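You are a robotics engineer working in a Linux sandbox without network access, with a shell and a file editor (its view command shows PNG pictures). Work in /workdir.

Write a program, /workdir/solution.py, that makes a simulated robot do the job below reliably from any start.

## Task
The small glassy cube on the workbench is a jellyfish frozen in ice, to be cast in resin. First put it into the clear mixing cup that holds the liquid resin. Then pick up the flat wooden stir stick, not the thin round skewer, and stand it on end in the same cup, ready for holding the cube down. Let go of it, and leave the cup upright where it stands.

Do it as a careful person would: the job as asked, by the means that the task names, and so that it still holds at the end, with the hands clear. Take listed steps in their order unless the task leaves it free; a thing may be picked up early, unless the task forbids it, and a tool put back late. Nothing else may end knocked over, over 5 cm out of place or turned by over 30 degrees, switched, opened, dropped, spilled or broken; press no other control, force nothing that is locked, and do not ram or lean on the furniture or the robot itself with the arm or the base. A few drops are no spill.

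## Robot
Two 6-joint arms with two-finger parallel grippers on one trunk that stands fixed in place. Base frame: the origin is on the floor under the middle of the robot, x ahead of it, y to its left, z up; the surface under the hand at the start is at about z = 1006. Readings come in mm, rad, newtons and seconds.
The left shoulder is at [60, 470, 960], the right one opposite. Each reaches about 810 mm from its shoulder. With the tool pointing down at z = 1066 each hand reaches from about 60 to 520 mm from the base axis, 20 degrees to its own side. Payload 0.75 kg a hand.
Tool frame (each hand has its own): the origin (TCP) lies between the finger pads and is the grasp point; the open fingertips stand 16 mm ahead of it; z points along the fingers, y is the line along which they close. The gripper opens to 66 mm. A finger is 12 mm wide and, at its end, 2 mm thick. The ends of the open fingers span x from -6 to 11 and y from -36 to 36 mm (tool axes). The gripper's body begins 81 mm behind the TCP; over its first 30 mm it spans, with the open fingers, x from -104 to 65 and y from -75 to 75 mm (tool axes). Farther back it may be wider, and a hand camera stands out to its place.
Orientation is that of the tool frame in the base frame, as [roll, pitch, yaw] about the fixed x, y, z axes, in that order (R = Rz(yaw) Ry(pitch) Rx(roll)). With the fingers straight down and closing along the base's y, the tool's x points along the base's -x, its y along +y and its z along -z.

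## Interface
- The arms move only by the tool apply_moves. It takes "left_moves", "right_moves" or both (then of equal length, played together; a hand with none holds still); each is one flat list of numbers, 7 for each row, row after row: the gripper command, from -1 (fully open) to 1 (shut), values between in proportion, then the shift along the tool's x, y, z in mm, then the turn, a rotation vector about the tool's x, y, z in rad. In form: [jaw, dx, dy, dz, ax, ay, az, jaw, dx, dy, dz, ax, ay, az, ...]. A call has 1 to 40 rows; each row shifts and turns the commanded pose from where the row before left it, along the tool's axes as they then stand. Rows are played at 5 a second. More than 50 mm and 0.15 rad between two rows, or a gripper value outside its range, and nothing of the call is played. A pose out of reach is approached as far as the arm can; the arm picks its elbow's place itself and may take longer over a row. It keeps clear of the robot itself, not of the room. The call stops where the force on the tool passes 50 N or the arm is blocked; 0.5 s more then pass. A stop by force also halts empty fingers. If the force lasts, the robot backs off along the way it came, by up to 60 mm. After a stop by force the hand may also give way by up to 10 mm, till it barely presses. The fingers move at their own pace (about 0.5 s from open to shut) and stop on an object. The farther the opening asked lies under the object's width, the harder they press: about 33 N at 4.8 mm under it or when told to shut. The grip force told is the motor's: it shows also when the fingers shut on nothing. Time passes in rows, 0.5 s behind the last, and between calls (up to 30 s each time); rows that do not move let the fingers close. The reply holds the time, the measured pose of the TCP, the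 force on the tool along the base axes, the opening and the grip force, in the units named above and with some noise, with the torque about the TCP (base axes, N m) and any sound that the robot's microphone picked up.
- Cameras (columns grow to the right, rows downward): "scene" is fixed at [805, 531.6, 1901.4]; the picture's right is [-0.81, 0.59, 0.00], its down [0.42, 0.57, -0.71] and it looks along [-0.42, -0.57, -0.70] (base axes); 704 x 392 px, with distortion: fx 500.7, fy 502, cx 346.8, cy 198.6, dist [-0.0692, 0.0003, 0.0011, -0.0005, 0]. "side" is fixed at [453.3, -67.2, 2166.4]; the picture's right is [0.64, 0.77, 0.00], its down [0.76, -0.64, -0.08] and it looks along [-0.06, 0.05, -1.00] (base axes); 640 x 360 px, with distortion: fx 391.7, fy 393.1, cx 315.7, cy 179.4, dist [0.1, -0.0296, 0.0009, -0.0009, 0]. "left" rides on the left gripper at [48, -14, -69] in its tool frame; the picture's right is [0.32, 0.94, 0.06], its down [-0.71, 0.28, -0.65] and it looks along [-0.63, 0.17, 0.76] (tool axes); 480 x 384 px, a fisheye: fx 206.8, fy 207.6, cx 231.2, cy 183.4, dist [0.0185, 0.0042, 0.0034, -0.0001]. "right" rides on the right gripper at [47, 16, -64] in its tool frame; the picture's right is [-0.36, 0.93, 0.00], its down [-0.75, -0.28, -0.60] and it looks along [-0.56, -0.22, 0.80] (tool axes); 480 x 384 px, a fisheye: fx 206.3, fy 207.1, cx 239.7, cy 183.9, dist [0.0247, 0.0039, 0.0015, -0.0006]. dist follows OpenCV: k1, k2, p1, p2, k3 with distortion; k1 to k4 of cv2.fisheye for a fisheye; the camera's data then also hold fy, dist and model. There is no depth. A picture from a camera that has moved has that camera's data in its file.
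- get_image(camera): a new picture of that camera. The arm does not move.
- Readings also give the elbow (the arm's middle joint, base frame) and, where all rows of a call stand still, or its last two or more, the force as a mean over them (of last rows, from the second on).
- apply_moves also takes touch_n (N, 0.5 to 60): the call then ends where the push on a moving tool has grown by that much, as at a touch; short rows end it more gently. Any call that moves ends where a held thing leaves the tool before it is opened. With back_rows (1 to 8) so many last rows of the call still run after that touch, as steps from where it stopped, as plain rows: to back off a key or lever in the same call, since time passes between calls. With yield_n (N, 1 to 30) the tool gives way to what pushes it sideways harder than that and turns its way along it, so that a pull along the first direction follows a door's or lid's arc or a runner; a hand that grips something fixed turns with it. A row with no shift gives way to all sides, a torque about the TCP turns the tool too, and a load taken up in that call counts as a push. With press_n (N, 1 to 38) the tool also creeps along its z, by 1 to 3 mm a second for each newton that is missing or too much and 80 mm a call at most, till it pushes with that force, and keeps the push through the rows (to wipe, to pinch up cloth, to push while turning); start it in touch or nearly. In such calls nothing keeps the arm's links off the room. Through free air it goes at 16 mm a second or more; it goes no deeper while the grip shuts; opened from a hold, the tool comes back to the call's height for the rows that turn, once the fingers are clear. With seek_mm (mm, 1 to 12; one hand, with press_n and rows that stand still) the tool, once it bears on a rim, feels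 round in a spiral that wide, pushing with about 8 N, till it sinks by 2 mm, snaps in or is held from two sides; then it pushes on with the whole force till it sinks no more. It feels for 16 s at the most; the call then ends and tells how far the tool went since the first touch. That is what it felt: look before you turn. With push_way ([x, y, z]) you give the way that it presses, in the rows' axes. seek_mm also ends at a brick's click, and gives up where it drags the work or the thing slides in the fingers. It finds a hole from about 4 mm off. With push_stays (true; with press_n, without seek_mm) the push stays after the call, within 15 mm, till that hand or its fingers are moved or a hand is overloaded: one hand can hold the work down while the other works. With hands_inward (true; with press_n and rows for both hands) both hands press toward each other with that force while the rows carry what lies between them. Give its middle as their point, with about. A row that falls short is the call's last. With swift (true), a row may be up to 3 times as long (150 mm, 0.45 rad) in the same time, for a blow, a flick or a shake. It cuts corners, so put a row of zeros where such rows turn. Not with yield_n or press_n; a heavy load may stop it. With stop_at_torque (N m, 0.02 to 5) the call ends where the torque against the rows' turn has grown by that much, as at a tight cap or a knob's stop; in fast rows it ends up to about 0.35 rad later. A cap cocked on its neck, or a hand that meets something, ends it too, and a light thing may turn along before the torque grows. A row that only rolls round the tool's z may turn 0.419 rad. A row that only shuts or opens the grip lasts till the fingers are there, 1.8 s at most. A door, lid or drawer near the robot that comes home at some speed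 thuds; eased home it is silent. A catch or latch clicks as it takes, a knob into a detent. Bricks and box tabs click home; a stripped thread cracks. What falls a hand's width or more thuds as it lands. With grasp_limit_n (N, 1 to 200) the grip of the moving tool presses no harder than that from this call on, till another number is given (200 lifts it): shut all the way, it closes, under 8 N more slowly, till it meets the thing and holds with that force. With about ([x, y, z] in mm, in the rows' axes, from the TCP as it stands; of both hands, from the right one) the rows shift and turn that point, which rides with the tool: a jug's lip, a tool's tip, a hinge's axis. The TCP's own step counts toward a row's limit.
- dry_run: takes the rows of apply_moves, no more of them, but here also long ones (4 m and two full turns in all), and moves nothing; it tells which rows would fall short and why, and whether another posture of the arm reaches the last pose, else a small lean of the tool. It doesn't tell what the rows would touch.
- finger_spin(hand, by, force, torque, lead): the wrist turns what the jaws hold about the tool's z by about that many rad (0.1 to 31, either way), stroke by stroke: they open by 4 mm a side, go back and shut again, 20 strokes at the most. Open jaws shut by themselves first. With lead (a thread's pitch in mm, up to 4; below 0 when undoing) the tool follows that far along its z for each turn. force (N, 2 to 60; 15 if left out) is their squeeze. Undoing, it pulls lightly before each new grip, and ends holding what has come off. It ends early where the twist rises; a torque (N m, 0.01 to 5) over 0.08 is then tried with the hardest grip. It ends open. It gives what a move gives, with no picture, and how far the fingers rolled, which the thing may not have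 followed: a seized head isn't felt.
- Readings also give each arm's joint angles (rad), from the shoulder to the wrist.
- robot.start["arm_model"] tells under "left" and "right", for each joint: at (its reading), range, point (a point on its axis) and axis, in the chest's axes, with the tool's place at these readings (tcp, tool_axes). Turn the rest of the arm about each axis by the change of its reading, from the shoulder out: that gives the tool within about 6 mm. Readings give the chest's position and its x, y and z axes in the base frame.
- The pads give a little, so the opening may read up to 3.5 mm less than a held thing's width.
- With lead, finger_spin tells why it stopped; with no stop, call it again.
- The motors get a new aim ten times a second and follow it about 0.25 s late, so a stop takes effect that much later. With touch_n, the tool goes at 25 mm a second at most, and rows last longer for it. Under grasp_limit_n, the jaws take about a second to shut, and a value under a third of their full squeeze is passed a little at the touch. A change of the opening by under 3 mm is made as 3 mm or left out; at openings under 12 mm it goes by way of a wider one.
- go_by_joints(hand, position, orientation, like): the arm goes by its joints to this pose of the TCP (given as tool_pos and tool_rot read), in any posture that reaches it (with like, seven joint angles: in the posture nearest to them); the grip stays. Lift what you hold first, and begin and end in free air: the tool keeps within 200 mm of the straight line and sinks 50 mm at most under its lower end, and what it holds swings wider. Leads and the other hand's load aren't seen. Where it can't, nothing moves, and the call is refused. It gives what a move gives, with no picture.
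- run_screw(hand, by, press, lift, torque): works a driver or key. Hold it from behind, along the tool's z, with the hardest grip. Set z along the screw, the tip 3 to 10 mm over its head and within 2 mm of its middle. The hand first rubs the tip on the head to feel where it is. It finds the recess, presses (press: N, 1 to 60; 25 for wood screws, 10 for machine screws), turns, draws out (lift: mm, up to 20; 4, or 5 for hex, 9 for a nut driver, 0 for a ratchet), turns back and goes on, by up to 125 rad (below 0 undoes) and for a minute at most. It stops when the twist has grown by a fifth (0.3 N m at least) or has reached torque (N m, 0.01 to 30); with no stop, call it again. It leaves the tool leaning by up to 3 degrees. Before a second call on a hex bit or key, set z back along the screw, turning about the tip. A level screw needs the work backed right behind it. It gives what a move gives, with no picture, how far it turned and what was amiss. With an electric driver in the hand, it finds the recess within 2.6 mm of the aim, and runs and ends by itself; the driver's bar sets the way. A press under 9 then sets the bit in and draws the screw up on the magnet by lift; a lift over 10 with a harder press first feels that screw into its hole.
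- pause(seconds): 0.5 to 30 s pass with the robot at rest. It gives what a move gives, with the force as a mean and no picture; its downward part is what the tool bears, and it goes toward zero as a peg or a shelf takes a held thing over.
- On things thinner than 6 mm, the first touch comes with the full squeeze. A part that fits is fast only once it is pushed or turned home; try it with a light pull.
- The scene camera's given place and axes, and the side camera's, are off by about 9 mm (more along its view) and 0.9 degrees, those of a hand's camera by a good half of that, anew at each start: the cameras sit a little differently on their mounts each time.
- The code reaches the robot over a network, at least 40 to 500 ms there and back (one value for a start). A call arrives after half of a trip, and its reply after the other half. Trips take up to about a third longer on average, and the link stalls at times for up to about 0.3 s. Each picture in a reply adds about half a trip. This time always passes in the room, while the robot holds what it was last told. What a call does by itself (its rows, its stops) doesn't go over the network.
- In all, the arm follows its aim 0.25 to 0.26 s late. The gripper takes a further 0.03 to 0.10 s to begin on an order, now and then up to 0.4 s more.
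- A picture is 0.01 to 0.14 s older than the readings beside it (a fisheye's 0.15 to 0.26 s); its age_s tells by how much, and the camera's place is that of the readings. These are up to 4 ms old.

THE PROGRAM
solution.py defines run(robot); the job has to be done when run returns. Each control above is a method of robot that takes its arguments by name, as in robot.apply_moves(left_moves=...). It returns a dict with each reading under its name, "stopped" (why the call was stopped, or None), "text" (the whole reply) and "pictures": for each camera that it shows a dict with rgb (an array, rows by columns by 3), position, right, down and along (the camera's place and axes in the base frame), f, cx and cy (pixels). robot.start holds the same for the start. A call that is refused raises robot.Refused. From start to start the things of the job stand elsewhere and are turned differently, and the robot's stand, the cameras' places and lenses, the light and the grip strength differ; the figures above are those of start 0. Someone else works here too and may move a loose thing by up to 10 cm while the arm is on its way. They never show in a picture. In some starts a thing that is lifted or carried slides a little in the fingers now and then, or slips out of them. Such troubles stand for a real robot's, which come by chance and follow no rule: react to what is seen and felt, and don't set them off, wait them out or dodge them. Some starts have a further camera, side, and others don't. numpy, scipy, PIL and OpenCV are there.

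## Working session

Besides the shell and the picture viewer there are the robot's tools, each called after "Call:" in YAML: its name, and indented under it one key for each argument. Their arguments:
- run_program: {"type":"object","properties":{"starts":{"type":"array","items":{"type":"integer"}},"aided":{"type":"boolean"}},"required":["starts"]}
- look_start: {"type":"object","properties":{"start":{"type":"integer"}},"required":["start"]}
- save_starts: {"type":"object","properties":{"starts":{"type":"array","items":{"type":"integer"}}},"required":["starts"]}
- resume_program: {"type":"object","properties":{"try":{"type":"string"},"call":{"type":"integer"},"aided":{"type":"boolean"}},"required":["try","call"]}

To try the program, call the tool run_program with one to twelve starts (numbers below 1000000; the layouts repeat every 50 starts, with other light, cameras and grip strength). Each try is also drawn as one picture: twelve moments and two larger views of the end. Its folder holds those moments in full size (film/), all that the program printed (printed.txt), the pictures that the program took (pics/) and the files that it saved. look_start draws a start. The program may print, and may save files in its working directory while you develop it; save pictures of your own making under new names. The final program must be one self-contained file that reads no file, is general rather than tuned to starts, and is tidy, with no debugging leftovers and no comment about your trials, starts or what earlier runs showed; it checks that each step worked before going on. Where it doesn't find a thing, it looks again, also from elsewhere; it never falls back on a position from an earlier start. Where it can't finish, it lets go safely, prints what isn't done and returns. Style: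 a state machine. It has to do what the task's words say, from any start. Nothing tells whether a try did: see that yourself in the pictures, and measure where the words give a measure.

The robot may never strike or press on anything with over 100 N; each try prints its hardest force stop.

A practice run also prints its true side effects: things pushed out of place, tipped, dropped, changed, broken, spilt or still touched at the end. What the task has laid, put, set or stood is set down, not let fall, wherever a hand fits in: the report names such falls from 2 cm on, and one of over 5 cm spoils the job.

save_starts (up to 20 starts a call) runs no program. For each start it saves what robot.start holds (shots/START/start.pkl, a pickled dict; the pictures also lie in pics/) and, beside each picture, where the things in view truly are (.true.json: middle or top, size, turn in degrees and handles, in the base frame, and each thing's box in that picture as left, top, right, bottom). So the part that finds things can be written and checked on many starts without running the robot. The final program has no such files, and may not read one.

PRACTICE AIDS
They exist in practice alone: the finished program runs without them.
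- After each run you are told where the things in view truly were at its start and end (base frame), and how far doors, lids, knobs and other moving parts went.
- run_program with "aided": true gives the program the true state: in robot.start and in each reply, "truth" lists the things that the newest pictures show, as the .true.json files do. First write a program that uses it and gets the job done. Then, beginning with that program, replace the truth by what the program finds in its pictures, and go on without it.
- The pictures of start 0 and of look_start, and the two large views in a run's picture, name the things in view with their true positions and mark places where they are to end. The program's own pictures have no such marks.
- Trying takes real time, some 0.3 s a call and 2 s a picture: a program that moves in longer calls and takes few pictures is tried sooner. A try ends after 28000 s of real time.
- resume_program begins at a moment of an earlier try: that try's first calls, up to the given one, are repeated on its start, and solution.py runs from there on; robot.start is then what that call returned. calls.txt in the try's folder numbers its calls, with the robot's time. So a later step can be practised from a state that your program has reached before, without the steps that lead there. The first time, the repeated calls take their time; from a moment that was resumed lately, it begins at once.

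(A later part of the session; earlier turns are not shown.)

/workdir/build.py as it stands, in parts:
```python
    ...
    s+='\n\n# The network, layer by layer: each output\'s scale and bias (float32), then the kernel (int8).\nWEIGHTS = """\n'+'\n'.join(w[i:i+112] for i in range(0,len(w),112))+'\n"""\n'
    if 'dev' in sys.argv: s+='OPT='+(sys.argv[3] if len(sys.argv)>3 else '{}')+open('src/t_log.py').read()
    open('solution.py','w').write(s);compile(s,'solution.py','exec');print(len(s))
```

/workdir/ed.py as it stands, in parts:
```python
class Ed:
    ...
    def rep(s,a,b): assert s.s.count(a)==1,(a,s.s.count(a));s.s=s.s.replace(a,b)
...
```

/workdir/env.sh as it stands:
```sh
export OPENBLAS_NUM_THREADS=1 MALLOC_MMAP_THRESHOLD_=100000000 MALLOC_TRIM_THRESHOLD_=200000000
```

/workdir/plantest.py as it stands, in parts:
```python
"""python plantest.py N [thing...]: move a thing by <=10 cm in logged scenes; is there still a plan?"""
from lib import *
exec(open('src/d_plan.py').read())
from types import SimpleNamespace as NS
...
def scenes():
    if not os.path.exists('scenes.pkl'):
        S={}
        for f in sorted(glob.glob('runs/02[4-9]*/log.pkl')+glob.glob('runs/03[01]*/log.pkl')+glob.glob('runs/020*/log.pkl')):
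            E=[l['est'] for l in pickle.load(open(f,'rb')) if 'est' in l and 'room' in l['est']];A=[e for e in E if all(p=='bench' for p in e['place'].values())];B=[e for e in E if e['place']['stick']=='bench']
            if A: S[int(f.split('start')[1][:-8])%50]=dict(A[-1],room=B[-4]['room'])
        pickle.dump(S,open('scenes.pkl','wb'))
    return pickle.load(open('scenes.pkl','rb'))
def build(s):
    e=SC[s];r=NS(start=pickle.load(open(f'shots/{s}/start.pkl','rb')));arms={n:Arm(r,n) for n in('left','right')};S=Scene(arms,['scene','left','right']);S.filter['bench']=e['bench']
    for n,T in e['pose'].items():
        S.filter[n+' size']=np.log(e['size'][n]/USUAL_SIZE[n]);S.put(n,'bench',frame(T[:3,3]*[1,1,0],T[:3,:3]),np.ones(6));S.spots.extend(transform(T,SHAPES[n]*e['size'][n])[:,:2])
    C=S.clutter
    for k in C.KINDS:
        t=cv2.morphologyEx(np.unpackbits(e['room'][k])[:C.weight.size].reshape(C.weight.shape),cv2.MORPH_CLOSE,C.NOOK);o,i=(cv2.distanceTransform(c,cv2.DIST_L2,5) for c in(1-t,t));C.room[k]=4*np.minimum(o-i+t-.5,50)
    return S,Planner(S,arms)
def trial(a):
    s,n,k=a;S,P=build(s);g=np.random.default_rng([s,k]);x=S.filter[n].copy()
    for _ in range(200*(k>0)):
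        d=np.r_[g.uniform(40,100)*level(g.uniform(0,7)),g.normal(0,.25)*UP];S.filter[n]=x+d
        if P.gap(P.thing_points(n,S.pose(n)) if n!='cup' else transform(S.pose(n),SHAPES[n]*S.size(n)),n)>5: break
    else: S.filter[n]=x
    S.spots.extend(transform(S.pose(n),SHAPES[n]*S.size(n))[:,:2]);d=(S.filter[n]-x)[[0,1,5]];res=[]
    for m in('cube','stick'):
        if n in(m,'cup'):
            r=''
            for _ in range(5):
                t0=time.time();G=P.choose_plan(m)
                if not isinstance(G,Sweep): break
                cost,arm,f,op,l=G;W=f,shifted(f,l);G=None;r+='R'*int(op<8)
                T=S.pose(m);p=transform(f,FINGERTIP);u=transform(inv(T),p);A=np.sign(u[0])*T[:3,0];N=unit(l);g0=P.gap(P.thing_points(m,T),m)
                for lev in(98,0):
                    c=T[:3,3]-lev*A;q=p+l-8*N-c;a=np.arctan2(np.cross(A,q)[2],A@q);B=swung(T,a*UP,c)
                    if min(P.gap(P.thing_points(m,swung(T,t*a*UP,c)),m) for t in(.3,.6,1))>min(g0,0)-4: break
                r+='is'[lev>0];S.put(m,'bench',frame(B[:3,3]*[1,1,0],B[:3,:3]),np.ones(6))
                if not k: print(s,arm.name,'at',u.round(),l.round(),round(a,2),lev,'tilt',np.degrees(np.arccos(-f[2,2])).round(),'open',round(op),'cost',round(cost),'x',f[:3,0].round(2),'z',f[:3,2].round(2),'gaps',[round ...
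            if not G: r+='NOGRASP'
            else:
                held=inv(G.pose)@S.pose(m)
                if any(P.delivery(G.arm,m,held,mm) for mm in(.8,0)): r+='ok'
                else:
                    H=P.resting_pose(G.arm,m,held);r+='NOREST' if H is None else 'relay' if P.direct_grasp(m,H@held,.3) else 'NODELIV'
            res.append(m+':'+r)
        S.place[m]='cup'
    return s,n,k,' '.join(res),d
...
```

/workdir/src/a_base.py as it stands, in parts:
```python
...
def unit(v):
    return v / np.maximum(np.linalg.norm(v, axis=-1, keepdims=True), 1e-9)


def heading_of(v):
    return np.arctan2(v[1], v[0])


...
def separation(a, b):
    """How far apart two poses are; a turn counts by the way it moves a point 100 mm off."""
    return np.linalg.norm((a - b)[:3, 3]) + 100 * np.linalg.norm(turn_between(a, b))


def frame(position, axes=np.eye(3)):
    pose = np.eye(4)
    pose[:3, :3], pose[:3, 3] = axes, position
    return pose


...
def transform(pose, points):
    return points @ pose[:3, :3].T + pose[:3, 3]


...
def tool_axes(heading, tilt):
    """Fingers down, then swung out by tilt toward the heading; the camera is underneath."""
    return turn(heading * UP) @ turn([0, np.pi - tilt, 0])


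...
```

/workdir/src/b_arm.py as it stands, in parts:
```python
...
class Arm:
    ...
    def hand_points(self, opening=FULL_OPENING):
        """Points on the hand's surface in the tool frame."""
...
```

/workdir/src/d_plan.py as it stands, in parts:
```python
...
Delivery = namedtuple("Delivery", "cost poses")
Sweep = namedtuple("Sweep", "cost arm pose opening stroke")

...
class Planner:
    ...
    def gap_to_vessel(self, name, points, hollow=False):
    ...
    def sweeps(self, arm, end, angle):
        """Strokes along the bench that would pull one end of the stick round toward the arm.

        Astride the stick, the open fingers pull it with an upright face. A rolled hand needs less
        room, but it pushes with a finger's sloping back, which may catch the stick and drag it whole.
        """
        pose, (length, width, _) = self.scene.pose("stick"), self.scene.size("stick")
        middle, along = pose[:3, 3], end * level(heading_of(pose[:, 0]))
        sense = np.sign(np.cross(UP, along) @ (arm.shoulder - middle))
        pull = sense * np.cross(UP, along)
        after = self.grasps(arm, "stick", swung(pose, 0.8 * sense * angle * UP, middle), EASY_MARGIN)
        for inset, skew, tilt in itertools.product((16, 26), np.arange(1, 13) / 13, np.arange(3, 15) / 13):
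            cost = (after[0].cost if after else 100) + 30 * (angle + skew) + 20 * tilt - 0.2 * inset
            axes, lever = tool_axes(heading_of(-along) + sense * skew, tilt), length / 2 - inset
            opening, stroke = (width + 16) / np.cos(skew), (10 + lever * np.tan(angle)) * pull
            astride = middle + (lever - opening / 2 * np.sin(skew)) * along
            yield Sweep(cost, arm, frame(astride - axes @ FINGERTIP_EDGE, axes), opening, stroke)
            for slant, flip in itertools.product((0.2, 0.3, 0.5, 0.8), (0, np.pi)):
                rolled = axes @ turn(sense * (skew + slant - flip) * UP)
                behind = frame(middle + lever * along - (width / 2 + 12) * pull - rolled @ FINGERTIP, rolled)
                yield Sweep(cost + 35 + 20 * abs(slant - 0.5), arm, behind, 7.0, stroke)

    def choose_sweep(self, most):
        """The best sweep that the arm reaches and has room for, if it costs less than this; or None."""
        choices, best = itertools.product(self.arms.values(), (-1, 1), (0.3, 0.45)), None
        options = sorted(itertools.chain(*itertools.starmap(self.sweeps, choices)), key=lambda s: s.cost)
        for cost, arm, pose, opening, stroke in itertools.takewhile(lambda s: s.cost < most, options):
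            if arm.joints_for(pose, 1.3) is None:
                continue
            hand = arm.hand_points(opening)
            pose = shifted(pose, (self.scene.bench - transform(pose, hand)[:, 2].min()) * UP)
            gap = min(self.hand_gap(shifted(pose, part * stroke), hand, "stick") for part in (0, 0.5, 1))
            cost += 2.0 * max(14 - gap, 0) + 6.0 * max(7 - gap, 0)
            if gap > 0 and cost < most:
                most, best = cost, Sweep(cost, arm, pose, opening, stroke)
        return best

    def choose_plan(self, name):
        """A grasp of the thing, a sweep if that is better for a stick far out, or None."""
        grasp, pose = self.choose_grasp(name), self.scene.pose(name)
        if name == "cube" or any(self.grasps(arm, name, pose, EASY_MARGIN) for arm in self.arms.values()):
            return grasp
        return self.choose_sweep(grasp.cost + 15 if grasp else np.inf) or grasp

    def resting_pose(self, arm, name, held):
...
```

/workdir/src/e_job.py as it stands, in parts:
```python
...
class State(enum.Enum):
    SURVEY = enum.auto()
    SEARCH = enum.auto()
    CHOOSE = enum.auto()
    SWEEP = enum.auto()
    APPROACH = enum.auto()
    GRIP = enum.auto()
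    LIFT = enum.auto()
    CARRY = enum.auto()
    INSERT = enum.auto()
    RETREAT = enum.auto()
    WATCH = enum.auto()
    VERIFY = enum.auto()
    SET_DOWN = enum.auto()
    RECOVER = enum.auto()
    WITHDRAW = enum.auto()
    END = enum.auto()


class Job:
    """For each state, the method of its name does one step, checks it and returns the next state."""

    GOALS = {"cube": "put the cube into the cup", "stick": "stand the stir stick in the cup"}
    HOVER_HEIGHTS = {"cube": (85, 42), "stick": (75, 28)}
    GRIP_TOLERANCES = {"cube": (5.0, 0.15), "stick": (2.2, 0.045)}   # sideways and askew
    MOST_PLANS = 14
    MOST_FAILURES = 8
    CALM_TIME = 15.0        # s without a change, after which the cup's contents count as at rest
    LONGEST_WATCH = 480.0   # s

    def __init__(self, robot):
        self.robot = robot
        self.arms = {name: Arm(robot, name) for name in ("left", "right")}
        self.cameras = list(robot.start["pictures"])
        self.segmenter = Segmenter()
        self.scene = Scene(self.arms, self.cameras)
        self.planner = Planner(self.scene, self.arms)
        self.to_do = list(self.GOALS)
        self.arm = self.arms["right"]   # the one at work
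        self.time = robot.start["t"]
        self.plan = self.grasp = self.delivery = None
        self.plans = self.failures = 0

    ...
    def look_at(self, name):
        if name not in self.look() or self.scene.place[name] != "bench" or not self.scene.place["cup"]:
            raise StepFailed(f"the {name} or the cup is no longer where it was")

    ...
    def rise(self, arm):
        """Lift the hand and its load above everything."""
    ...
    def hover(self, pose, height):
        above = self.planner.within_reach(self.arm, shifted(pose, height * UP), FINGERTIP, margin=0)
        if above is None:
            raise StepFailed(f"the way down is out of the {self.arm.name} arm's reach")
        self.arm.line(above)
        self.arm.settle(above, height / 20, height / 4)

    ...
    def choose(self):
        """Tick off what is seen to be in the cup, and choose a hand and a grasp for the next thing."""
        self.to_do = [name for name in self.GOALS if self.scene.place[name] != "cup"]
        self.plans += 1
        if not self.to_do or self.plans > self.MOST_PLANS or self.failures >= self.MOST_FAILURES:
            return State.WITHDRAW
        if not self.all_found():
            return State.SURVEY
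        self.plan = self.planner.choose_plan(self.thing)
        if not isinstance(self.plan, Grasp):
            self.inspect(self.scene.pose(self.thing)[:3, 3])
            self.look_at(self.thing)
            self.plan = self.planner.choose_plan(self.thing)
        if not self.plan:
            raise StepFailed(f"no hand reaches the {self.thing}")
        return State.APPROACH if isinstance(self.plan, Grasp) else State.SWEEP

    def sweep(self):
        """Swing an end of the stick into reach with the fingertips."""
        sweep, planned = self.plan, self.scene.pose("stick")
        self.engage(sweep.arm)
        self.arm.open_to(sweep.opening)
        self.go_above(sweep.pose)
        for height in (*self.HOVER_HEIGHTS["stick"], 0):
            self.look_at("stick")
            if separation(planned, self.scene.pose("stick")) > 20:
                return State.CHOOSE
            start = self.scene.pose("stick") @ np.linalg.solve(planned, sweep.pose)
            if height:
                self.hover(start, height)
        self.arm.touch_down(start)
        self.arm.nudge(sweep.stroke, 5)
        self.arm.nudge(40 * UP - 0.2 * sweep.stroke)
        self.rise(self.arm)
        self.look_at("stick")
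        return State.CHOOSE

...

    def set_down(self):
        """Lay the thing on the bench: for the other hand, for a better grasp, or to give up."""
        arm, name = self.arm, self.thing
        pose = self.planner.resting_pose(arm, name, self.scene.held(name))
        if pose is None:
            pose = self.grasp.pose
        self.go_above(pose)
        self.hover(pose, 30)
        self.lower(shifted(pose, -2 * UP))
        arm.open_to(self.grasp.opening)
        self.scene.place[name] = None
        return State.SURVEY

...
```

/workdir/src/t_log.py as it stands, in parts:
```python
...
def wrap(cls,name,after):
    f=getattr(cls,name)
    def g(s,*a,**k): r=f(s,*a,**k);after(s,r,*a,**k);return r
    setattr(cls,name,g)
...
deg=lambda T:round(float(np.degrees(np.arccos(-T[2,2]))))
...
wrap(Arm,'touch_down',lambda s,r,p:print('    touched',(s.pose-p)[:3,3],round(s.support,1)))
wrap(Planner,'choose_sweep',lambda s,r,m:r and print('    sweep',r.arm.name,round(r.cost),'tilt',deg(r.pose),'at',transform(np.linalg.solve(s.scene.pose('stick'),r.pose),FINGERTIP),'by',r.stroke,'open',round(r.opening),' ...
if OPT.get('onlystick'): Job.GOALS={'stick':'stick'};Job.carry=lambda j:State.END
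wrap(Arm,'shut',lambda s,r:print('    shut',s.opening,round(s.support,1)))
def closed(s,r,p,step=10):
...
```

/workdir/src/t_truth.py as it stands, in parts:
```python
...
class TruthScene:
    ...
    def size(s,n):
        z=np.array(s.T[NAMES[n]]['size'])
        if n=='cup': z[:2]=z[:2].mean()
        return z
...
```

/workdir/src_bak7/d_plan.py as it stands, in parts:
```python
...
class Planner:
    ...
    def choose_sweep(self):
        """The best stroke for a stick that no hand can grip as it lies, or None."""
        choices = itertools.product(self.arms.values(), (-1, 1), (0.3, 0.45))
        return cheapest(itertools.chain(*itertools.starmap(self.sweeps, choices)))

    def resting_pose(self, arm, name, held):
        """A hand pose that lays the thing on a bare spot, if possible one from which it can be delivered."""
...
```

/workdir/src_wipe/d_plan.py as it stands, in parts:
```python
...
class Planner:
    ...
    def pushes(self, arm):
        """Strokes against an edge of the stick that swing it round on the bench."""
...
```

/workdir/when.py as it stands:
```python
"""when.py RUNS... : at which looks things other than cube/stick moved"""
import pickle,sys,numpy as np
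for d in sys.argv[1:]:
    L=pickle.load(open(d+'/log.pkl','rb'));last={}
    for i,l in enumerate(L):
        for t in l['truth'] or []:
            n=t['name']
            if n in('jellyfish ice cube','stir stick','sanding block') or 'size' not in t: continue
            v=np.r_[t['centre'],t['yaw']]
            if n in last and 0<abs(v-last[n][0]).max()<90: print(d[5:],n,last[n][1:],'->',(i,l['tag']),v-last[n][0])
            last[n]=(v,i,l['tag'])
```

View /workdir/v/a.png

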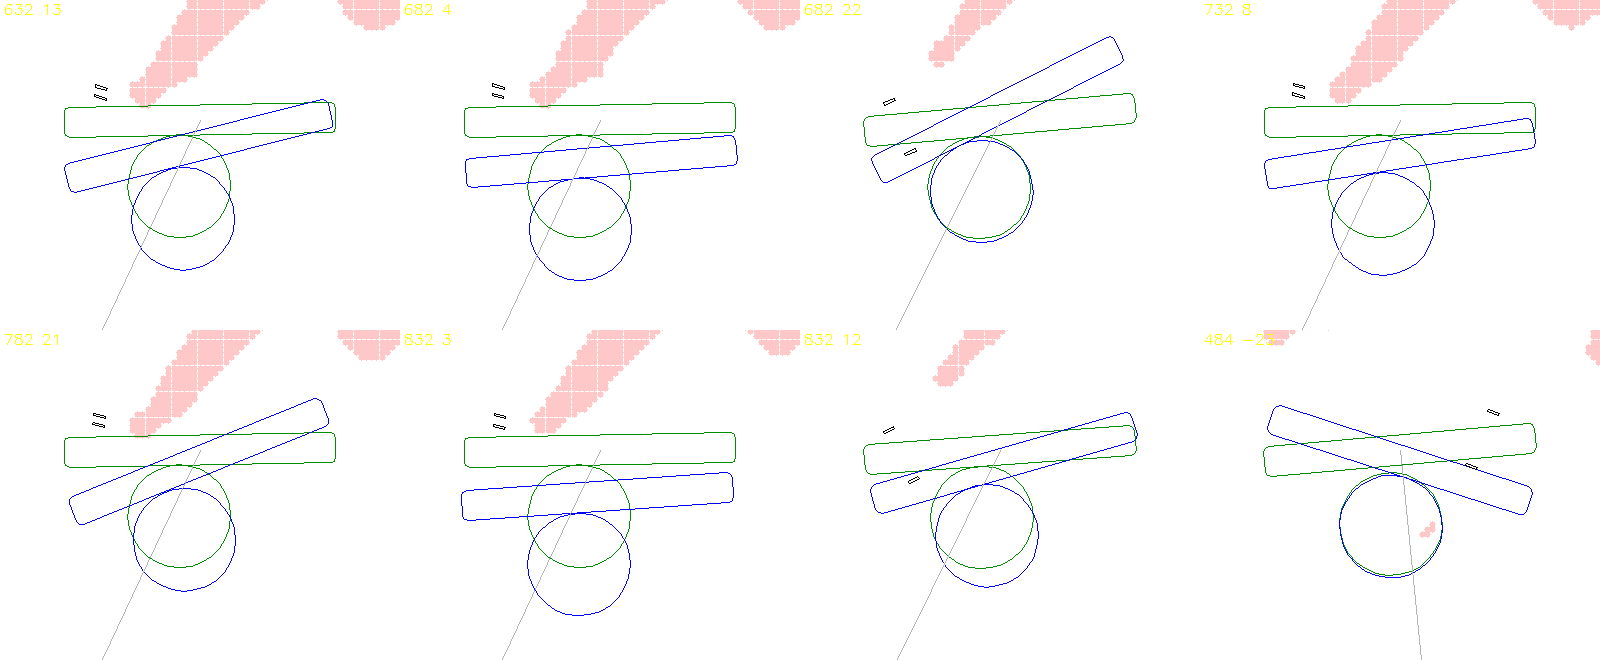

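```bash
cd /workdir && . ./env.sh && cat ed.py && python - <<'E'
from ed import Ed
with Ed('src/d_plan.py') as e:
    e.rep('Sweep = namedtuple("Sweep", "cost arm pose opening stroke")','Sweep = namedtuple("Sweep", "cost arm pose opening thing stroke")')
    e.rep('frame(astride - axes @ FINGERTIP_EDGE, axes), opening, stroke)','frame(astride - axes @ FINGERTIP_EDGE, axes), opening, "stick", stroke)')
    e.rep('arm, behind, 7.0, stroke)','arm, behind, 7.0, "stick", stroke)')
    e.rep('''    def choose_sweep(self, most):
        """The best sweep that the arm reaches and has room for, if it costs less than this; or None."""
        choices, best = itertools.product(self.arms.values(), (-1, 1), (0.3, 0.45)), None
        options = sorted(itertools.chain(*itertools.starmap(self.sweeps, choices)), key=lambda s: s.cost)
        for cost, arm, pose, opening, stroke in itertools.takewhile(lambda s: s.cost < most, options):
''','''    def pushes(self, way):
        """Strokes that would push the tin this way, its foot cradled between the open fingers."""
        ahead = unit(way * [1, 1, 0])
        behind = self.scene.pose("tin")[:3, 3] - (self.scene.size("tin")[0] / 2 + 10) * ahead
        for arm, tilt in itertools.product(self.arms.values(), np.arange(0.55, 1.0, 0.1)):
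            axes = tool_axes(heading_of(ahead), tilt)
            yield Sweep(20 * abs(tilt - 0.7), arm, frame(behind - axes @ FINGERTIP, axes), 40.0,
                        "tin", (way @ ahead + 10) * ahead)

    def choose_sweep(self, options, most=np.inf):
        """The best sweep that the arm reaches and has room for, if it costs less than most; or None."""
        options, best = sorted(options, key=lambda sweep: sweep.cost), None
        for cost, arm, pose, opening, thing, stroke in itertools.takewhile(lambda s: s.cost < most, options):
''')
    e.rep('hand, "stick") for part in (0, 0.5, 1))','hand, thing) for part in (0, 0.5, 1))')
    e.rep('Sweep(cost, arm, pose, opening, stroke)\n        return best','Sweep(cost, arm, pose, opening, thing, stroke)\n        return best')
    e.rep('''        return self.choose_sweep(grasp.cost + 15 if grasp else np.inf) or grasp
''','''        choices = itertools.product(self.arms.values(), (-1, 1), (0.3, 0.45))
        options = itertools.chain(*itertools.starmap(self.sweeps, choices))
        return self.choose_sweep(options, grasp.cost + 15 if grasp else np.inf) or grasp
''')
with Ed('src/e_job.py') as e:
    e.rep('''    VERIFY = enum.auto()
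''','''    VERIFY = enum.auto()
    TIDY = enum.auto()
''')
    e.rep('''    CALM_TIME = 15.0 ''','''    TIN_LEEWAY = 30.0       # how far out of place the tin may be left
    CALM_TIME = 15.0 ''')
    e.rep('self.plan = self.grasp = self.delivery = None','self.plan = self.grasp = self.delivery = self.tin_home = None')
    e.rep('''        if not self.to_do or self.plans > self.MOST_PLANS or self.failures >= self.MOST_FAILURES:
            return State.WITHDRAW
''','''        if self.plans > self.MOST_PLANS or self.failures >= self.MOST_FAILURES:
            return State.WITHDRAW
        if not self.to_do:
            return State.TIDY
''')
    e.rep('''        """Swing an end of the stick into reach with the fingertips."""
        sweep, planned = self.plan, self.scene.pose("stick")
''','''        """With the fingertips, swing an end of the stick into reach, or push the tin back."""
        sweep, planned = self.plan, self.scene.pose(self.plan.thing)
''')
    e.rep('''            self.look_at("stick")
            if separation(planned, self.scene.pose("stick")) > 20:
                return State.CHOOSE
            start = self.scene.pose("stick") @ np.linalg.solve(planned, sweep.pose)
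            if height:
                self.hover(start, height)
''','''            self.look_at(sweep.thing)
            if separation(planned, self.scene.pose(sweep.thing)) > 20:
                return State.CHOOSE
            start = self.scene.pose(sweep.thing) @ np.linalg.solve(planned, sweep.pose)
            if height:
                self.hover(start, height)
        if self.tin_home is None and self.scene.place["tin"]:
            self.tin_home = self.scene.pose("tin")[:3, 3]
''')
    e.rep('''        self.rise(self.arm)
        self.look_at("stick")
''','''        self.rise(self.arm)
        self.look_at(sweep.thing)
''')
    e.rep('''    def set_down(self):
''','''    def tidy(self):
        """If the stick has shoved the tin well out of place, plan to push the tin back."""
        if self.tin_home is not None and self.scene.place["tin"]:
            way = self.tin_home - self.scene.pose("tin")[:3, 3]
            if np.linalg.norm(way) > self.TIN_LEEWAY:
                self.plan = self.planner.choose_sweep(self.planner.pushes(way))
                if self.plan:
                    return State.SWEEP
                print("Not done: put the tin back in its place")
        return State.WITHDRAW

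    def set_down(self):
''')
with Ed('src/t_log.py') as e:
    e.rep("lambda s,r,m:r and print('    sweep',r.arm.name,round(r.cost),'tilt',deg(r.pose),'at',transform(np.linalg.solve(s.scene.pose('stick'),r.pose),FINGERTIP)","lambda s,r,*m:r and print('    sweep',r.thing,r.arm.name,round(r.cost),'tilt',deg(r.pose),'at',transform(np.linalg.solve(s.scene.pose(r.thing),r.pose),FINGERTIP)")
    e.rep("wrap(Arm,'shut',","if 'leeway' in OPT: Job.TIN_LEEWAY=OPT['leeway']\nwrap(Arm,'shut',")
with Ed('plantest.py') as e:
    e.rep("cost,arm,f,op,l=G","cost,arm,f,op,_,l=G")
E
python - <<'E'
import plantest
from plantest import *
SC=plantest.SC=scenes()
print(sorted(int(np.linalg.norm((e['pose']['tin']-e['pose']['cup'])[:2,3])) for e in SC.values()))
for s in (30,32,34):
    S,P=build(s);S.place['cube']=S.place['stick']='cup'
    S.filter['tin']=S.filter['tin']+[-50,0,0,0,0,0]
    w=P.choose_sweep(P.pushes(np.array([50,3,1.])))
    W=transform(w.pose,w.arm.hand_points(w.opening))
    print(s,w.arm.name,w.cost,w.stroke,np.degrees(np.arccos(-w.pose[2,2])),P.gap_to_vessel('tin',W),P.gap_to_vessel('cup',W+w.stroke))
E
python build.py nets/r3.pkl dev "dict(noside=.3,leeway=15)"
```

```text
class Ed:
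    def __init__(s,p): s.p=p;s.s=open(p).read()
    def __enter__(s): return s
    def __exit__(s,t,*a):
        if t is None: open(s.p,'w').write(s.s)
    def rep(s,a,b): assert s.s.count(a)==1,(a,s.s.count(a));s.s=s.s.replace(a,b)
    def between(s,a,b,new): i=s.s.index(a);j=s.s.index(b,i) if b else len(s.s);s.s=s.s[:i]+new+s.s[j:]
[171, 174, 176, 182, 183, 187, 191, 193, 196, 201, 202, 202, 205, 207, 221, 225, 231, 232, 232, 233, 236, 237, 241, 244, 249, 256, 257, 261, 261, 265, 268, 270, 274, 275, 278, 296, 298, 305, 314]
30 right 0.9999999999999987 [59.98  3.6   0.  ] 37.24225668350352 11.117447587747527 191.9288128612856
32 left 0.9999999999999987 [59.98  3.6   0.  ] 37.24225668350352 11.144974017385266 157.2168715394478
34 right 0.9999999999999987 [59.98  3.6   0.  ] 37.24225668350352 11.09756586594662 167.12633633554668
343880
```

Call:
run_program:
  starts: [832,682,732,882,932,982,1111,1023,1133,1008,1035,1031]
  aided: true

```text
start 832: the program ran to its end; ended at 467 s after 324 calls; force stops 0; side effects: none; picture: runs/045_start832/film.png
truly, at the start (base frame, mm): jellyfish ice cube middle [457.0, 578.0, 1031.0], turned 179.0 degrees; mixing cup middle [689.0, 417.0, 1077.0], turned -142.0 degrees; stir stick middle [653.0, 194.0, 1013.0], turned -89.0 degrees; vent valve middle [681.0, -418.0, 1184.0], turned to 0.0 degrees (shut 0.0, open 90.0); pump valve middle [698.0, -501.0, 1184.0], turned to 0.0 degrees (shut 0.0, open 90.0)
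truly, at the end (base frame, mm): jellyfish ice cube middle [703.0, 419.0, 1086.0], turned -177.0 degrees; mixing cup middle [689.0, 418.0, 1077.0], turned -142.0 degrees; stir stick middle [657.0, 414.0, 1114.0], turned 0.0 degrees; stick tin middle [595.0, 204.0, 1068.0], turned -140.0 degrees; vent valve middle [681.0, -418.0, 1184.0], turned to 0.0 degrees (shut 0.0, open 90.0)
truly, parts that move: vent valve turns from 0 (shut) to 90 (open) degrees: 0 at the start, 0 to 0 on the way, 0 at the end; pump valve turns from 0 (shut) to 90 (open) degrees: 0 at the start, 0 to 0 on the way, 0 at the end; kitchen scale tare button slides from 0 (shut) to 2 (open) mm: -0 at the start, -0 to -0 on the way, -0 at the end
Done: put the cube into the cup
Done: stand the stir stick in the cup

start 682: the program ran to its end; ended at 391 s after 330 calls; force stops 0; side effects: none; picture: runs/045_start682/film.png
truly, at the start (base frame, mm): jellyfish ice cube middle [457.0, 578.0, 1031.0], turned 179.0 degrees; mixing cup middle [689.0, 417.0, 1077.0], turned -142.0 degrees; stir stick middle [653.0, 194.0, 1013.0], turned -89.0 degrees; vent valve middle [681.0, -418.0, 1184.0], turned to 0.0 degrees (shut 0.0, open 90.0); pump valve middle [698.0, -501.0, 1184.0], turned to 0.0 degrees (shut 0.0, open 90.0)
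truly, at the end (base frame, mm): jellyfish ice cube middle [703.0, 417.0, 1086.0], turned 178.0 degrees; mixing cup middle [689.0, 417.0, 1077.0], turned -142.0 degrees; stir stick middle [658.0, 417.0, 1114.0], turned -2.0 degrees; stick tin middle [596.0, 210.0, 1068.0], turned -140.0 degrees; vent valve middle [681.0, -418.0, 1184.0], turned to 0.0 degrees (shut 0.0, open 90.0)
truly, parts that move: vent valve turns from 0 (shut) to 90 (open) degrees: 0 at the start, 0 to 0 on the way, 0 at the end; pump valve turns from 0 (shut) to 90 (open) degrees: 0 at the start, 0 to 0 on the way, 0 at the end; kitchen scale tare button slides from 0 (shut) to 2 (open) mm: -0 at the start, -0 to -0 on the way, -0 at the end
Done: put the cube into the cup
Done: stand the stir stick in the cup

start 732: the program ran to its end; ended at 361 s after 269 calls; force stops 0; side effects: none; picture: runs/045_start732/film.png
truly, at the start (base frame, mm): jellyfish ice cube middle [457.0, 578.0, 1031.0], turned 179.0 degrees; mixing cup middle [689.0, 417.0, 1077.0], turned -142.0 degrees; stir stick middle [653.0, 194.0, 1013.0], turned -89.0 degrees; vent valve middle [681.0, -418.0, 1184.0], turned to 0.0 degrees (shut 0.0, open 90.0); pump valve middle [698.0, -501.0, 1184.0], turned to 0.0 degrees (shut 0.0, open 90.0)
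truly, at the end (base frame, mm): mixing cup middle [689.0, 417.0, 1077.0], turned -142.0 degrees; stir stick middle [657.0, 409.0, 1115.0], turned -29.0 degrees; stick tin middle [596.0, 212.0, 1068.0], turned -137.0 degrees; vent valve middle [681.0, -418.0, 1184.0], turned to 0.0 degrees (shut 0.0, open 90.0)
truly, parts that move: vent valve turns from 0 (shut) to 90 (open) degrees: 0 at the start, 0 to 0 on the way, 0 at the end; pump valve turns from 0 (shut) to 90 (open) degrees: 0 at the start, 0 to 0 on the way, 0 at the end; kitchen scale tare button slides from 0 (shut) to 2 (open) mm: -0 at the start, -0 to -0 on the way, -0 at the end
Done: put the cube into the cup
Done: stand the stir stick in the cup

start 882: the program ran to its end; ended at 399 s after 291 calls; force stops 0; side effects: none; picture: runs/045_start882/film.png
truly, at the start (base frame, mm): jellyfish ice cube middle [457.0, 578.0, 1031.0], turned 179.0 degrees; mixing cup middle [689.0, 417.0, 1077.0], turned -142.0 degrees; stir stick middle [653.0, 194.0, 1013.0], turned -89.0 degrees; vent valve middle [681.0, -418.0, 1184.0], turned to 0.0 degrees (shut 0.0, open 90.0); pump valve middle [698.0, -501.0, 1184.0], turned to 0.0 degrees (shut 0.0, open 90.0)
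truly, at the end (base frame, mm): jellyfish ice cube middle [703.0, 417.0, 1087.0], turned 180.0 degrees; mixing cup middle [689.0, 417.0, 1077.0], turned -142.0 degrees; stir stick middle [657.0, 415.0, 1114.0], turned -2.0 degrees; stick tin middle [593.0, 211.0, 1068.0], turned -141.0 degrees; vent valve middle [681.0, -418.0, 1184.0], turned to 0.0 degrees (shut 0.0, open 90.0)
truly, parts that move: vent valve turns from 0 (shut) to 90 (open) degrees: 0 at the start, 0 to 0 on the way, 0 at the end; pump valve turns from 0 (shut) to 90 (open) degrees: 0 at the start, 0 to 0 on the way, 0 at the end; kitchen scale tare button slides from 0 (shut) to 2 (open) mm: -0 at the start, -0 to -0 on the way, -0 at the end
Done: put the cube into the cup
Done: stand the stir stick in the cup

start 932: the program ran to its end; ended at 268 s after 243 calls; force stops 0; side effects: none; picture: runs/045_start932/film.png
truly, at the start (base frame, mm): jellyfish ice cube middle [457.0, 578.0, 1031.0], turned 179.0 degrees; mixing cup middle [689.0, 417.0, 1077.0], turned -142.0 degrees; stir stick middle [653.0, 194.0, 1013.0], turned -89.0 degrees; vent valve middle [681.0, -418.0, 1184.0], turned to 0.0 degrees (shut 0.0, open 90.0); pump valve middle [698.0, -501.0, 1184.0], turned to 0.0 degrees (shut 0.0, open 90.0)
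truly, at the end (base frame, mm): jellyfish ice cube middle [703.0, 414.0, 1086.0], turned 80.0 degrees; mixing cup middle [689.0, 417.0, 1077.0], turned -142.0 degrees; stir stick middle [658.0, 423.0, 1113.0], turned -8.0 degrees; stick tin middle [596.0, 212.0, 1068.0], turned -140.0 degrees; vent valve middle [681.0, -418.0, 1184.0], turned to 0.0 degrees (shut 0.0, open 90.0)
truly, parts that move: vent valve turns from 0 (shut) to 90 (open) degrees: 0 at the start, 0 to 0 on the way, 0 at the end; pump valve turns from 0 (shut) to 90 (open) degrees: 0 at the start, 0 to 0 on the way, 0 at the end; kitchen scale tare button slides from 0 (shut) to 2 (open) mm: -0 at the start, -0 to -0 on the way, -0 at the end; curing box drawer slides from 0 (shut) to 131 (open) mm: 0 at the start, 0 to 0 on the way, 0 at the end
Done: put the cube into the cup
Done: stand the stir stick in the cup

start 982: the program ran to its end; ended at 276 s after 273 calls; force stops 0; side effects: none; picture: runs/045_start982/film.png
truly, at the start (base frame, mm): jellyfish ice cube middle [457.0, 578.0, 1031.0], turned 179.0 degrees; mixing cup middle [689.0, 417.0, 1077.0], turned -142.0 degrees; stir stick middle [653.0, 194.0, 1013.0], turned -89.0 degrees; vent valve middle [681.0, -418.0, 1184.0], turned to 0.0 degrees (shut 0.0, open 90.0); pump valve middle [698.0, -501.0, 1184.0], turned to 0.0 degrees (shut 0.0, open 90.0)
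truly, at the end (base frame, mm): jellyfish ice cube middle [703.0, 417.0, 1087.0], turned 179.0 degrees; mixing cup middle [689.0, 417.0, 1077.0], turned -142.0 degrees; stir stick middle [658.0, 416.0, 1113.0], turned 2.0 degrees; stick tin middle [594.0, 213.0, 1068.0], turned -138.0 degrees; vent valve middle [681.0, -418.0, 1184.0], turned to 0.0 degrees (shut 0.0, open 90.0)
truly, parts that move: vent valve turns from 0 (shut) to 90 (open) degrees: 0 at the start, 0 to 0 on the way, 0 at the end; pump valve turns from 0 (shut) to 90 (open) degrees: 0 at the start, 0 to 0 on the way, 0 at the end; kitchen scale tare button slides from 0 (shut) to 2 (open) mm: -0 at the start, -0 to -0 on the way, -0 at the end
Done: put the cube into the cup
Done: stand the stir stick in the cup

start 1111: the program ran to its end; ended at 252 s after 160 calls; force stops 0; side effects: none; picture: runs/045_start1111/film.png
truly, at the start (base frame, mm): jellyfish ice cube middle [322.0, 111.0, 884.0], turned -41.0 degrees; mixing cup middle [357.0, -72.0, 925.0], turned -73.0 degrees; stir stick middle [344.0, -248.0, 868.0], turned -93.0 degrees; stick tin middle [296.0, -238.0, 918.0], turned -148.0 degrees; sanding block middle [373.0, -399.0, 879.0], turned -82.0 degrees; bamboo skewer middle [466.0, -176.0, 868.0], turned 21.0 degrees; tongs middle [554.0, -288.0, 881.0], turned -54.0 degrees; hard felt polishing block middle [469.0, -448.0, 881.0], turned -83.0 degrees; sanding block middle [391.0, -516.0, 879.0], turned -99.0 degrees; ice cube mould middle [616.0, 553.0, 890.0], turned -25.0 degrees
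truly, at the end (base frame, mm): jellyfish ice cube middle [365.0, -68.0, 944.0], turned -64.0 degrees; mixing cup middle [357.0, -72.0, 925.0], turned -73.0 degrees; stir stick middle [333.0, -82.0, 958.0], turned -119.0 degrees; stick tin middle [294.0, -238.0, 918.0], turned -148.0 degrees; sanding block middle [373.0, -399.0, 879.0], turned -82.0 degrees; sanding block middle [391.0, -516.0, 879.0], turned -99.0 degrees; hard felt polishing block middle [469.0, -448.0, 881.0], turned -83.0 degrees; bamboo skewer middle [466.0, -176.0, 868.0], turned 21.0 degrees; tongs middle [554.0, -288.0, 881.0], turned -54.0 degrees
truly, parts that move: kitchen scale tare button slides from 0 (shut) to 2 (open) mm: -0 at the start, -0 to -0 on the way, -0 at the end
Done: put the cube into the cup
Done: stand the stir stick in the cup

start 1023: the program ran to its end; ended at 275 s after 251 calls; force stops 0; side effects: none; picture: runs/045_start1023/film.png
truly, at the start (base frame, mm): jellyfish ice cube middle [549.0, 120.0, 937.0], turned 94.0 degrees; mixing cup middle [623.0, -113.0, 983.0], turned 76.0 degrees; stir stick middle [453.0, -281.0, 919.0], turned -108.0 degrees; stick tin middle [395.0, -276.0, 974.0], turned -77.0 degrees; sanding block middle [434.0, -611.0, 930.0], turned -75.0 degrees; sanding block middle [536.0, -487.0, 930.0], turned -118.0 degrees; tongs middle [588.0, -352.0, 933.0], turned -66.0 degrees; hard felt polishing block middle [580.0, -624.0, 932.0], turned -86.0 degrees
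truly, at the end (base frame, mm): jellyfish ice cube middle [635.0, -106.0, 992.0], turned 27.0 degrees; mixing cup middle [623.0, -113.0, 983.0], turned 76.0 degrees; stir stick middle [594.0, -126.0, 1021.0], turned 161.0 degrees; stick tin middle [395.0, -276.0, 974.0], turned -77.0 degrees; sanding block middle [536.0, -487.0, 930.0], turned -118.0 degrees; tongs middle [588.0, -352.0, 933.0], turned -66.0 degrees; sanding block middle [434.0, -611.0, 930.0], turned -75.0 degrees
truly, parts that move: kitchen scale tare button slides from 0 (shut) to 2 (open) mm: -0 at the start, -0 to -0 on the way, -0 at the end
Done: put the cube into the cup
Done: stand the stir stick in the cup

start 1133: the program ran to its end; ended at 313 s after 262 calls; force stops 0; side effects: none; picture: runs/045_start1133/film.png
truly, at the start (base frame, mm): jellyfish ice cube middle [299.0, 271.0, 899.0], turned 117.0 degrees; mixing cup middle [338.0, -27.0, 945.0], turned -82.0 degrees; stir stick middle [325.0, -220.0, 881.0], turned -111.0 degrees; sanding block middle [319.0, -523.0, 892.0], turned -61.0 degrees; sanding block middle [321.0, -400.0, 892.0], turned -54.0 degrees; hard felt polishing block middle [452.0, -475.0, 894.0], turned -106.0 degrees; stick tin middle [274.0, -213.0, 936.0], turned -76.0 degrees; tongs middle [505.0, -243.0, 894.0], turned 31.0 degrees; vacuum chamber lid middle [626.0, -749.0, 1040.0], turned to -0.0 degrees (shut 0.0, open 105.0); bamboo skewer middle [470.0, -161.0, 881.0], turned -9.0 degrees
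truly, at the end (base frame, mm): jellyfish ice cube middle [352.0, -22.0, 955.0], turned -154.0 degrees; mixing cup middle [338.0, -27.0, 945.0], turned -82.0 degrees; stir stick middle [311.0, -41.0, 980.0], turned -111.0 degrees; stick tin middle [271.0, -212.0, 936.0], turned -77.0 degrees; sanding block middle [321.0, -400.0, 892.0], turned -54.0 degrees; sanding block middle [319.0, -523.0, 892.0], turned -61.0 degrees; hard felt polishing block middle [452.0, -475.0, 894.0], turned -106.0 degrees; tongs middle [505.0, -243.0, 894.0], turned 31.0 degrees; bamboo skewer middle [485.0, -161.0, 881.0], turned -5.0 degrees
truly, parts that move: vacuum chamber lid turns from 0 (shut) to 105 (open) degrees: -0 at the start, -0 to -0 on the way, -0 at the end; kitchen scale tare button slides from 0 (shut) to 2 (open) mm: -0 at the start, -0 to -0 on the way, -0 at the end
Done: put the cube into the cup
Done: stand the stir stick in the cup

start 1008: the program ran to its end; ended at 248 s after 233 calls; force stops 0; side effects: none; picture: runs/045_start1008/film.png
truly, at the start (base frame, mm): jellyfish ice cube middle [370.0, 171.0, 881.0], turned 117.0 degrees; mixing cup middle [582.0, 24.0, 926.0], turned -124.0 degrees; stir stick middle [481.0, -211.0, 863.0], turned -97.0 degrees; stick tin middle [425.0, -191.0, 918.0], turned -55.0 degrees; blue dye bottle cap middle [620.0, 150.0, 956.0], turned -30.0 degrees; blue dye bottle middle [620.0, 150.0, 911.0], turned -30.0 degrees
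truly, at the end (base frame, mm): jellyfish ice cube middle [578.0, 38.0, 937.0], turned -165.0 degrees; mixing cup middle [582.0, 24.0, 926.0], turned -124.0 degrees; stir stick middle [589.0, -5.0, 961.0], turned 62.0 degrees; stick tin middle [425.0, -191.0, 918.0], turned -55.0 degrees; sanding block middle [496.0, -423.0, 873.0], turned -97.0 degrees; kitchen scale tare button middle [529.0, 470.0, 881.0], slid to -0.0 (shut 0.0, open 2.0)
truly, parts that move: kitchen scale tare button slides from 0 (shut) to 2 (open) mm: -0 at the start, -0 to -0 on the way, -0 at the end; curing box drawer slides from 0 (shut) to 129 (open) mm: 0 at the start, 0 to 0 on the way, 0 at the end
Done: put the cube into the cup
Done: stand the stir stick in the cup

start 1035: the program ran to its end; ended at 206 s after 204 calls; force stops 0; side effects: none; picture: runs/045_start1035/film.png
truly, at the start (base frame, mm): jellyfish ice cube middle [422.0, 196.0, 834.0], turned -111.0 degrees; mixing cup middle [551.0, -83.0, 875.0], turned -151.0 degrees; stir stick middle [430.0, -229.0, 818.0], turned -108.0 degrees; stick tin middle [377.0, -223.0, 868.0], turned -118.0 degrees; bamboo skewer middle [548.0, -176.0, 817.0], turned -29.0 degrees; sanding block middle [501.0, -376.0, 828.0], turned -134.0 degrees
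truly, at the end (base frame, mm): jellyfish ice cube middle [564.0, -81.0, 893.0], turned -174.0 degrees; mixing cup middle [551.0, -83.0, 875.0], turned -151.0 degrees; stir stick middle [524.0, -85.0, 908.0], turned -136.0 degrees; stick tin middle [377.0, -223.0, 868.0], turned -118.0 degrees; sanding block middle [501.0, -376.0, 828.0], turned -134.0 degrees; sanding block middle [443.0, -565.0, 828.0], turned -50.0 degrees; tongs middle [601.0, -357.0, 831.0], turned -46.0 degrees
truly, parts that move: kitchen scale tare button slides from 0 (shut) to 2 (open) mm: -0 at the start, -0 to -0 on the way, -0 at the end
Done: put the cube into the cup
Done: stand the stir stick in the cup

start 1031: the program ran to its end; ended at 659 s after 489 calls; force stops 0; side effects: none; picture: runs/045_start1031/film.png
truly, at the start (base frame, mm): jellyfish ice cube middle [548.0, 264.0, 927.0], turned 104.0 degrees; mixing cup middle [629.0, 106.0, 973.0], turned 35.0 degrees; stir stick middle [612.0, -126.0, 909.0], turned -92.0 degrees; vent valve middle [536.0, -725.0, 1062.0], turned to 0.0 degrees (shut 0.0, open 90.0); vacuum chamber lid middle [661.0, -626.0, 1072.0], turned to -0.0 degrees (shut 0.0, open 105.0); sanding block middle [596.0, -318.0, 920.0], turned -132.0 degrees; pump valve middle [539.0, -809.0, 1062.0], turned to 0.0 degrees (shut 0.0, open 90.0); sanding block middle [660.0, -416.0, 920.0], turned -106.0 degrees; kitchen scale tare button middle [680.0, 498.0, 927.0], slid to -0.0 (shut 0.0, open 2.0)
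truly, at the end (base frame, mm): jellyfish ice cube middle [642.0, 111.0, 982.0], turned 24.0 degrees; mixing cup middle [629.0, 106.0, 973.0], turned 35.0 degrees; stir stick middle [600.0, 90.0, 1013.0], turned -110.0 degrees; sanding block middle [596.0, -318.0, 920.0], turned -132.0 degrees
truly, parts that move: vent valve turns from 0 (shut) to 90 (open) degrees: 0 at the start, 0 to 0 on the way, 0 at the end; vacuum chamber lid turns from 0 (shut) to 105 (open) degrees: -0 at the start, -0 to -0 on the way, -0 at the end; pump valve turns from 0 (shut) to 90 (open) degrees: 0 at the start, 0 to 0 on the way, 0 at the end; kitchen scale tare button slides from 0 (shut) to 2 (open) mm: -0 at the start, -0 to -0 on the way, -0 at the end; curing box drawer slides from 0 (shut) to 131 (open) mm: 0 at the start, 0 to 0 on the way, 0 at the end; curing box start button slides from 0 (shut) to 2 (open) mm: -0 at the start, -0 to -0 on the way, -0 at the end
Done: put the cube into the cup
Done: stand the stir stick in the cup
```

```bash
cd /workdir && . ./env.sh && python when.py runs/045_* | cut -c1-120; python grips.py 'runs/045*' | cut -c1-200; grep -E "^[A-Z]" runs/045_start1031/out.txt | cut -c1-150;  grep -E "^[A-Z]" runs/045_start1133/out.txt | cut -c1-150
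```

```text
045_start1111 stick tin (42, 'grip') -> (43, 'lift') [-2.  0.  0.  0.]
045_start1133 stick tin (91, 'grip') -> (92, 'lift') [-3.  1.  0. -1.]
045_start1133 bamboo skewer (91, 'grip') -> (92, 'lift') [15.  0.  0.  4.]
045_start682 stick tin (59, 'sweep') -> (60, 'sweep') [-33.  -1.   0.  -1.]
045_start682 stick tin (83, 'sweep') -> (84, 'sweep') [-2. -1.  0.  0.]
045_start682 stick tin (103, 'grip') -> (104, 'lift') [-4. -2.  0.  1.]
045_start682 stick tin (131, 'sweep') -> (132, 'sweep') [33.  4.  0.  1.]
045_start732 stick tin (59, 'sweep') -> (60, 'sweep') [-30.  -3.   0.   1.]
045_start732 stick tin (79, 'grip') -> (80, 'lift') [-4.  0.  0.  0.]
045_start732 stick tin (107, 'sweep') -> (108, 'sweep') [28.  5.  0.  3.]
045_start832 mixing cup (35, 'carry') -> (36, 'verify') [0. 1. 0. 0.]
045_start832 stick tin (59, 'sweep') -> (60, 'sweep') [-33.  -1.   0.  -1.]
045_start832 stick tin (83, 'sweep') -> (84, 'sweep') [-14.  -3.   0.   0.]
045_start832 stick tin (103, 'grip') -> (104, 'lift') [-5. -2.  0.  0.]
045_start832 stick tin (131, 'sweep') -> (132, 'sweep') [45.  0.  0.  2.]
045_start882 stick tin (59, 'sweep') -> (60, 'sweep') [-35.  -1.   0.  -1.]
045_start882 stick tin (87, 'grip') -> (88, 'lift') [-1.  0.  0.  0.]
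045_start882 stick tin (115, 'sweep') -> (116, 'sweep') [27.  2.  0.  1.]
045_start932 stick tin (45, 'sweep') -> (46, 'sweep') [-31.  -1.   0.  -1.]
045_start932 stick tin (87, 'sweep') -> (88, 'sweep') [25.  3.  0.  2.]
045_start982 stick tin (59, 'sweep') -> (60, 'sweep') [-23.  -2.   0.   0.]
045_start982 stick tin (107, 'sweep') -> (108, 'sweep') [15.  5.  0.  3.]
12 spare cost tilt cant inset
0 [(0, 0, 0), (9, 0, 0), (12, 0, 3), (15, 0, 2), (20, 0, 1), (30, 0, 6)]
1 [(0, 0, 1), (20, 0, 7), (30, 0, 2), (40, 0, 0), (50, 0, 2)]
2 [(0, 0, 1), (13, 0, 0), (18, 0, 2), (27, 0, 6), (32, 0, 0), (36, 0, 3)]
3 [(0, 0, 5), (0.5, 0, 4), (1, 0, 2), (1.5, 0, 1)]
4 [(0, 0, 0), (12, 0, 1), (17, 0, 7), (26, 0, 2), (31, 0, 2)]
SURVEY 0 t 0.0 cpu 0.4
WITHDRAW 0 t 0.0 cpu 0.4
CHOOSE 8 t 12.4 cpu 2.3
APPROACH 8 t 12.4 cpu 3.8
GRIP 26 t 34.4 cpu 9.1
LIFT 38 t 51.2 cpu 11.1
CARRY 45 t 57.2 cpu 12.1
INSERT 55 t 66.7 cpu 14.4
RETREAT 63 t 78.0 cpu 14.4
VERIFY 64 t 79.0 cpu 14.4
CHOOSE 68 t 80.1 cpu 15.0
APPROACH 68 t 80.1 cpu 15.7
GRIP 85 t 100.3 cpu 19.2
LIFT 98 t 115.5 cpu 20.3
CARRY 108 t 126.7 cpu 21.6
INSERT 119 t 140.0 cpu 23.4
RETREAT 134 t 164.9 cpu 23.6
WATCH 137 t 174.8 cpu 23.6
CHOOSE 489 t 658.9 cpu 27.6
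TIDY 489 t 658.9 cpu 27.6
WITHDRAW 489 t 658.9 cpu 27.6
Done: put the cube into the cup
Done: stand the stir stick in the cup
SURVEY 0 t 0.0 cpu 0.5
WITHDRAW 0 t 0.0 cpu 0.5
CHOOSE 9 t 12.7 cpu 2.6
APPROACH 9 t 12.7 cpu 3.2
CHOOSE 29 t 34.6 cpu 7.5
APPROACH 29 t 34.6 cpu 8.1
GRIP 51 t 58.9 cpu 12.5
CHOOSE 57 t 65.1 cpu 13.7
APPROACH 57 t 65.1 cpu 14.4
GRIP 82 t 98.4 cpu 18.7
LIFT 113 t 135.5 cpu 22.6
CARRY 128 t 151.6 cpu 23.8
INSERT 141 t 164.4 cpu 26.3
RETREAT 148 t 178.4 cpu 26.3
VERIFY 149 t 179.5 cpu 26.3
CHOOSE 154 t 180.7 cpu 27.1
APPROACH 154 t 180.7 cpu 27.6
GRIP 175 t 203.0 cpu 30.7
LIFT 193 t 227.0 cpu 31.7
CARRY 207 t 239.3 cpu 32.7
INSERT 220 t 256.2 cpu 34.5
RETREAT 236 t 283.1 cpu 34.6
WATCH 239 t 292.1 cpu 34.6
CHOOSE 262 t 311.8 cpu 35.4
TIDY 262 t 311.8 cpu 35.4
WITHDRAW 262 t 311.8 cpu 35.4
Done: put the cube into the cup
Done: stand the stir stick in the cup
```

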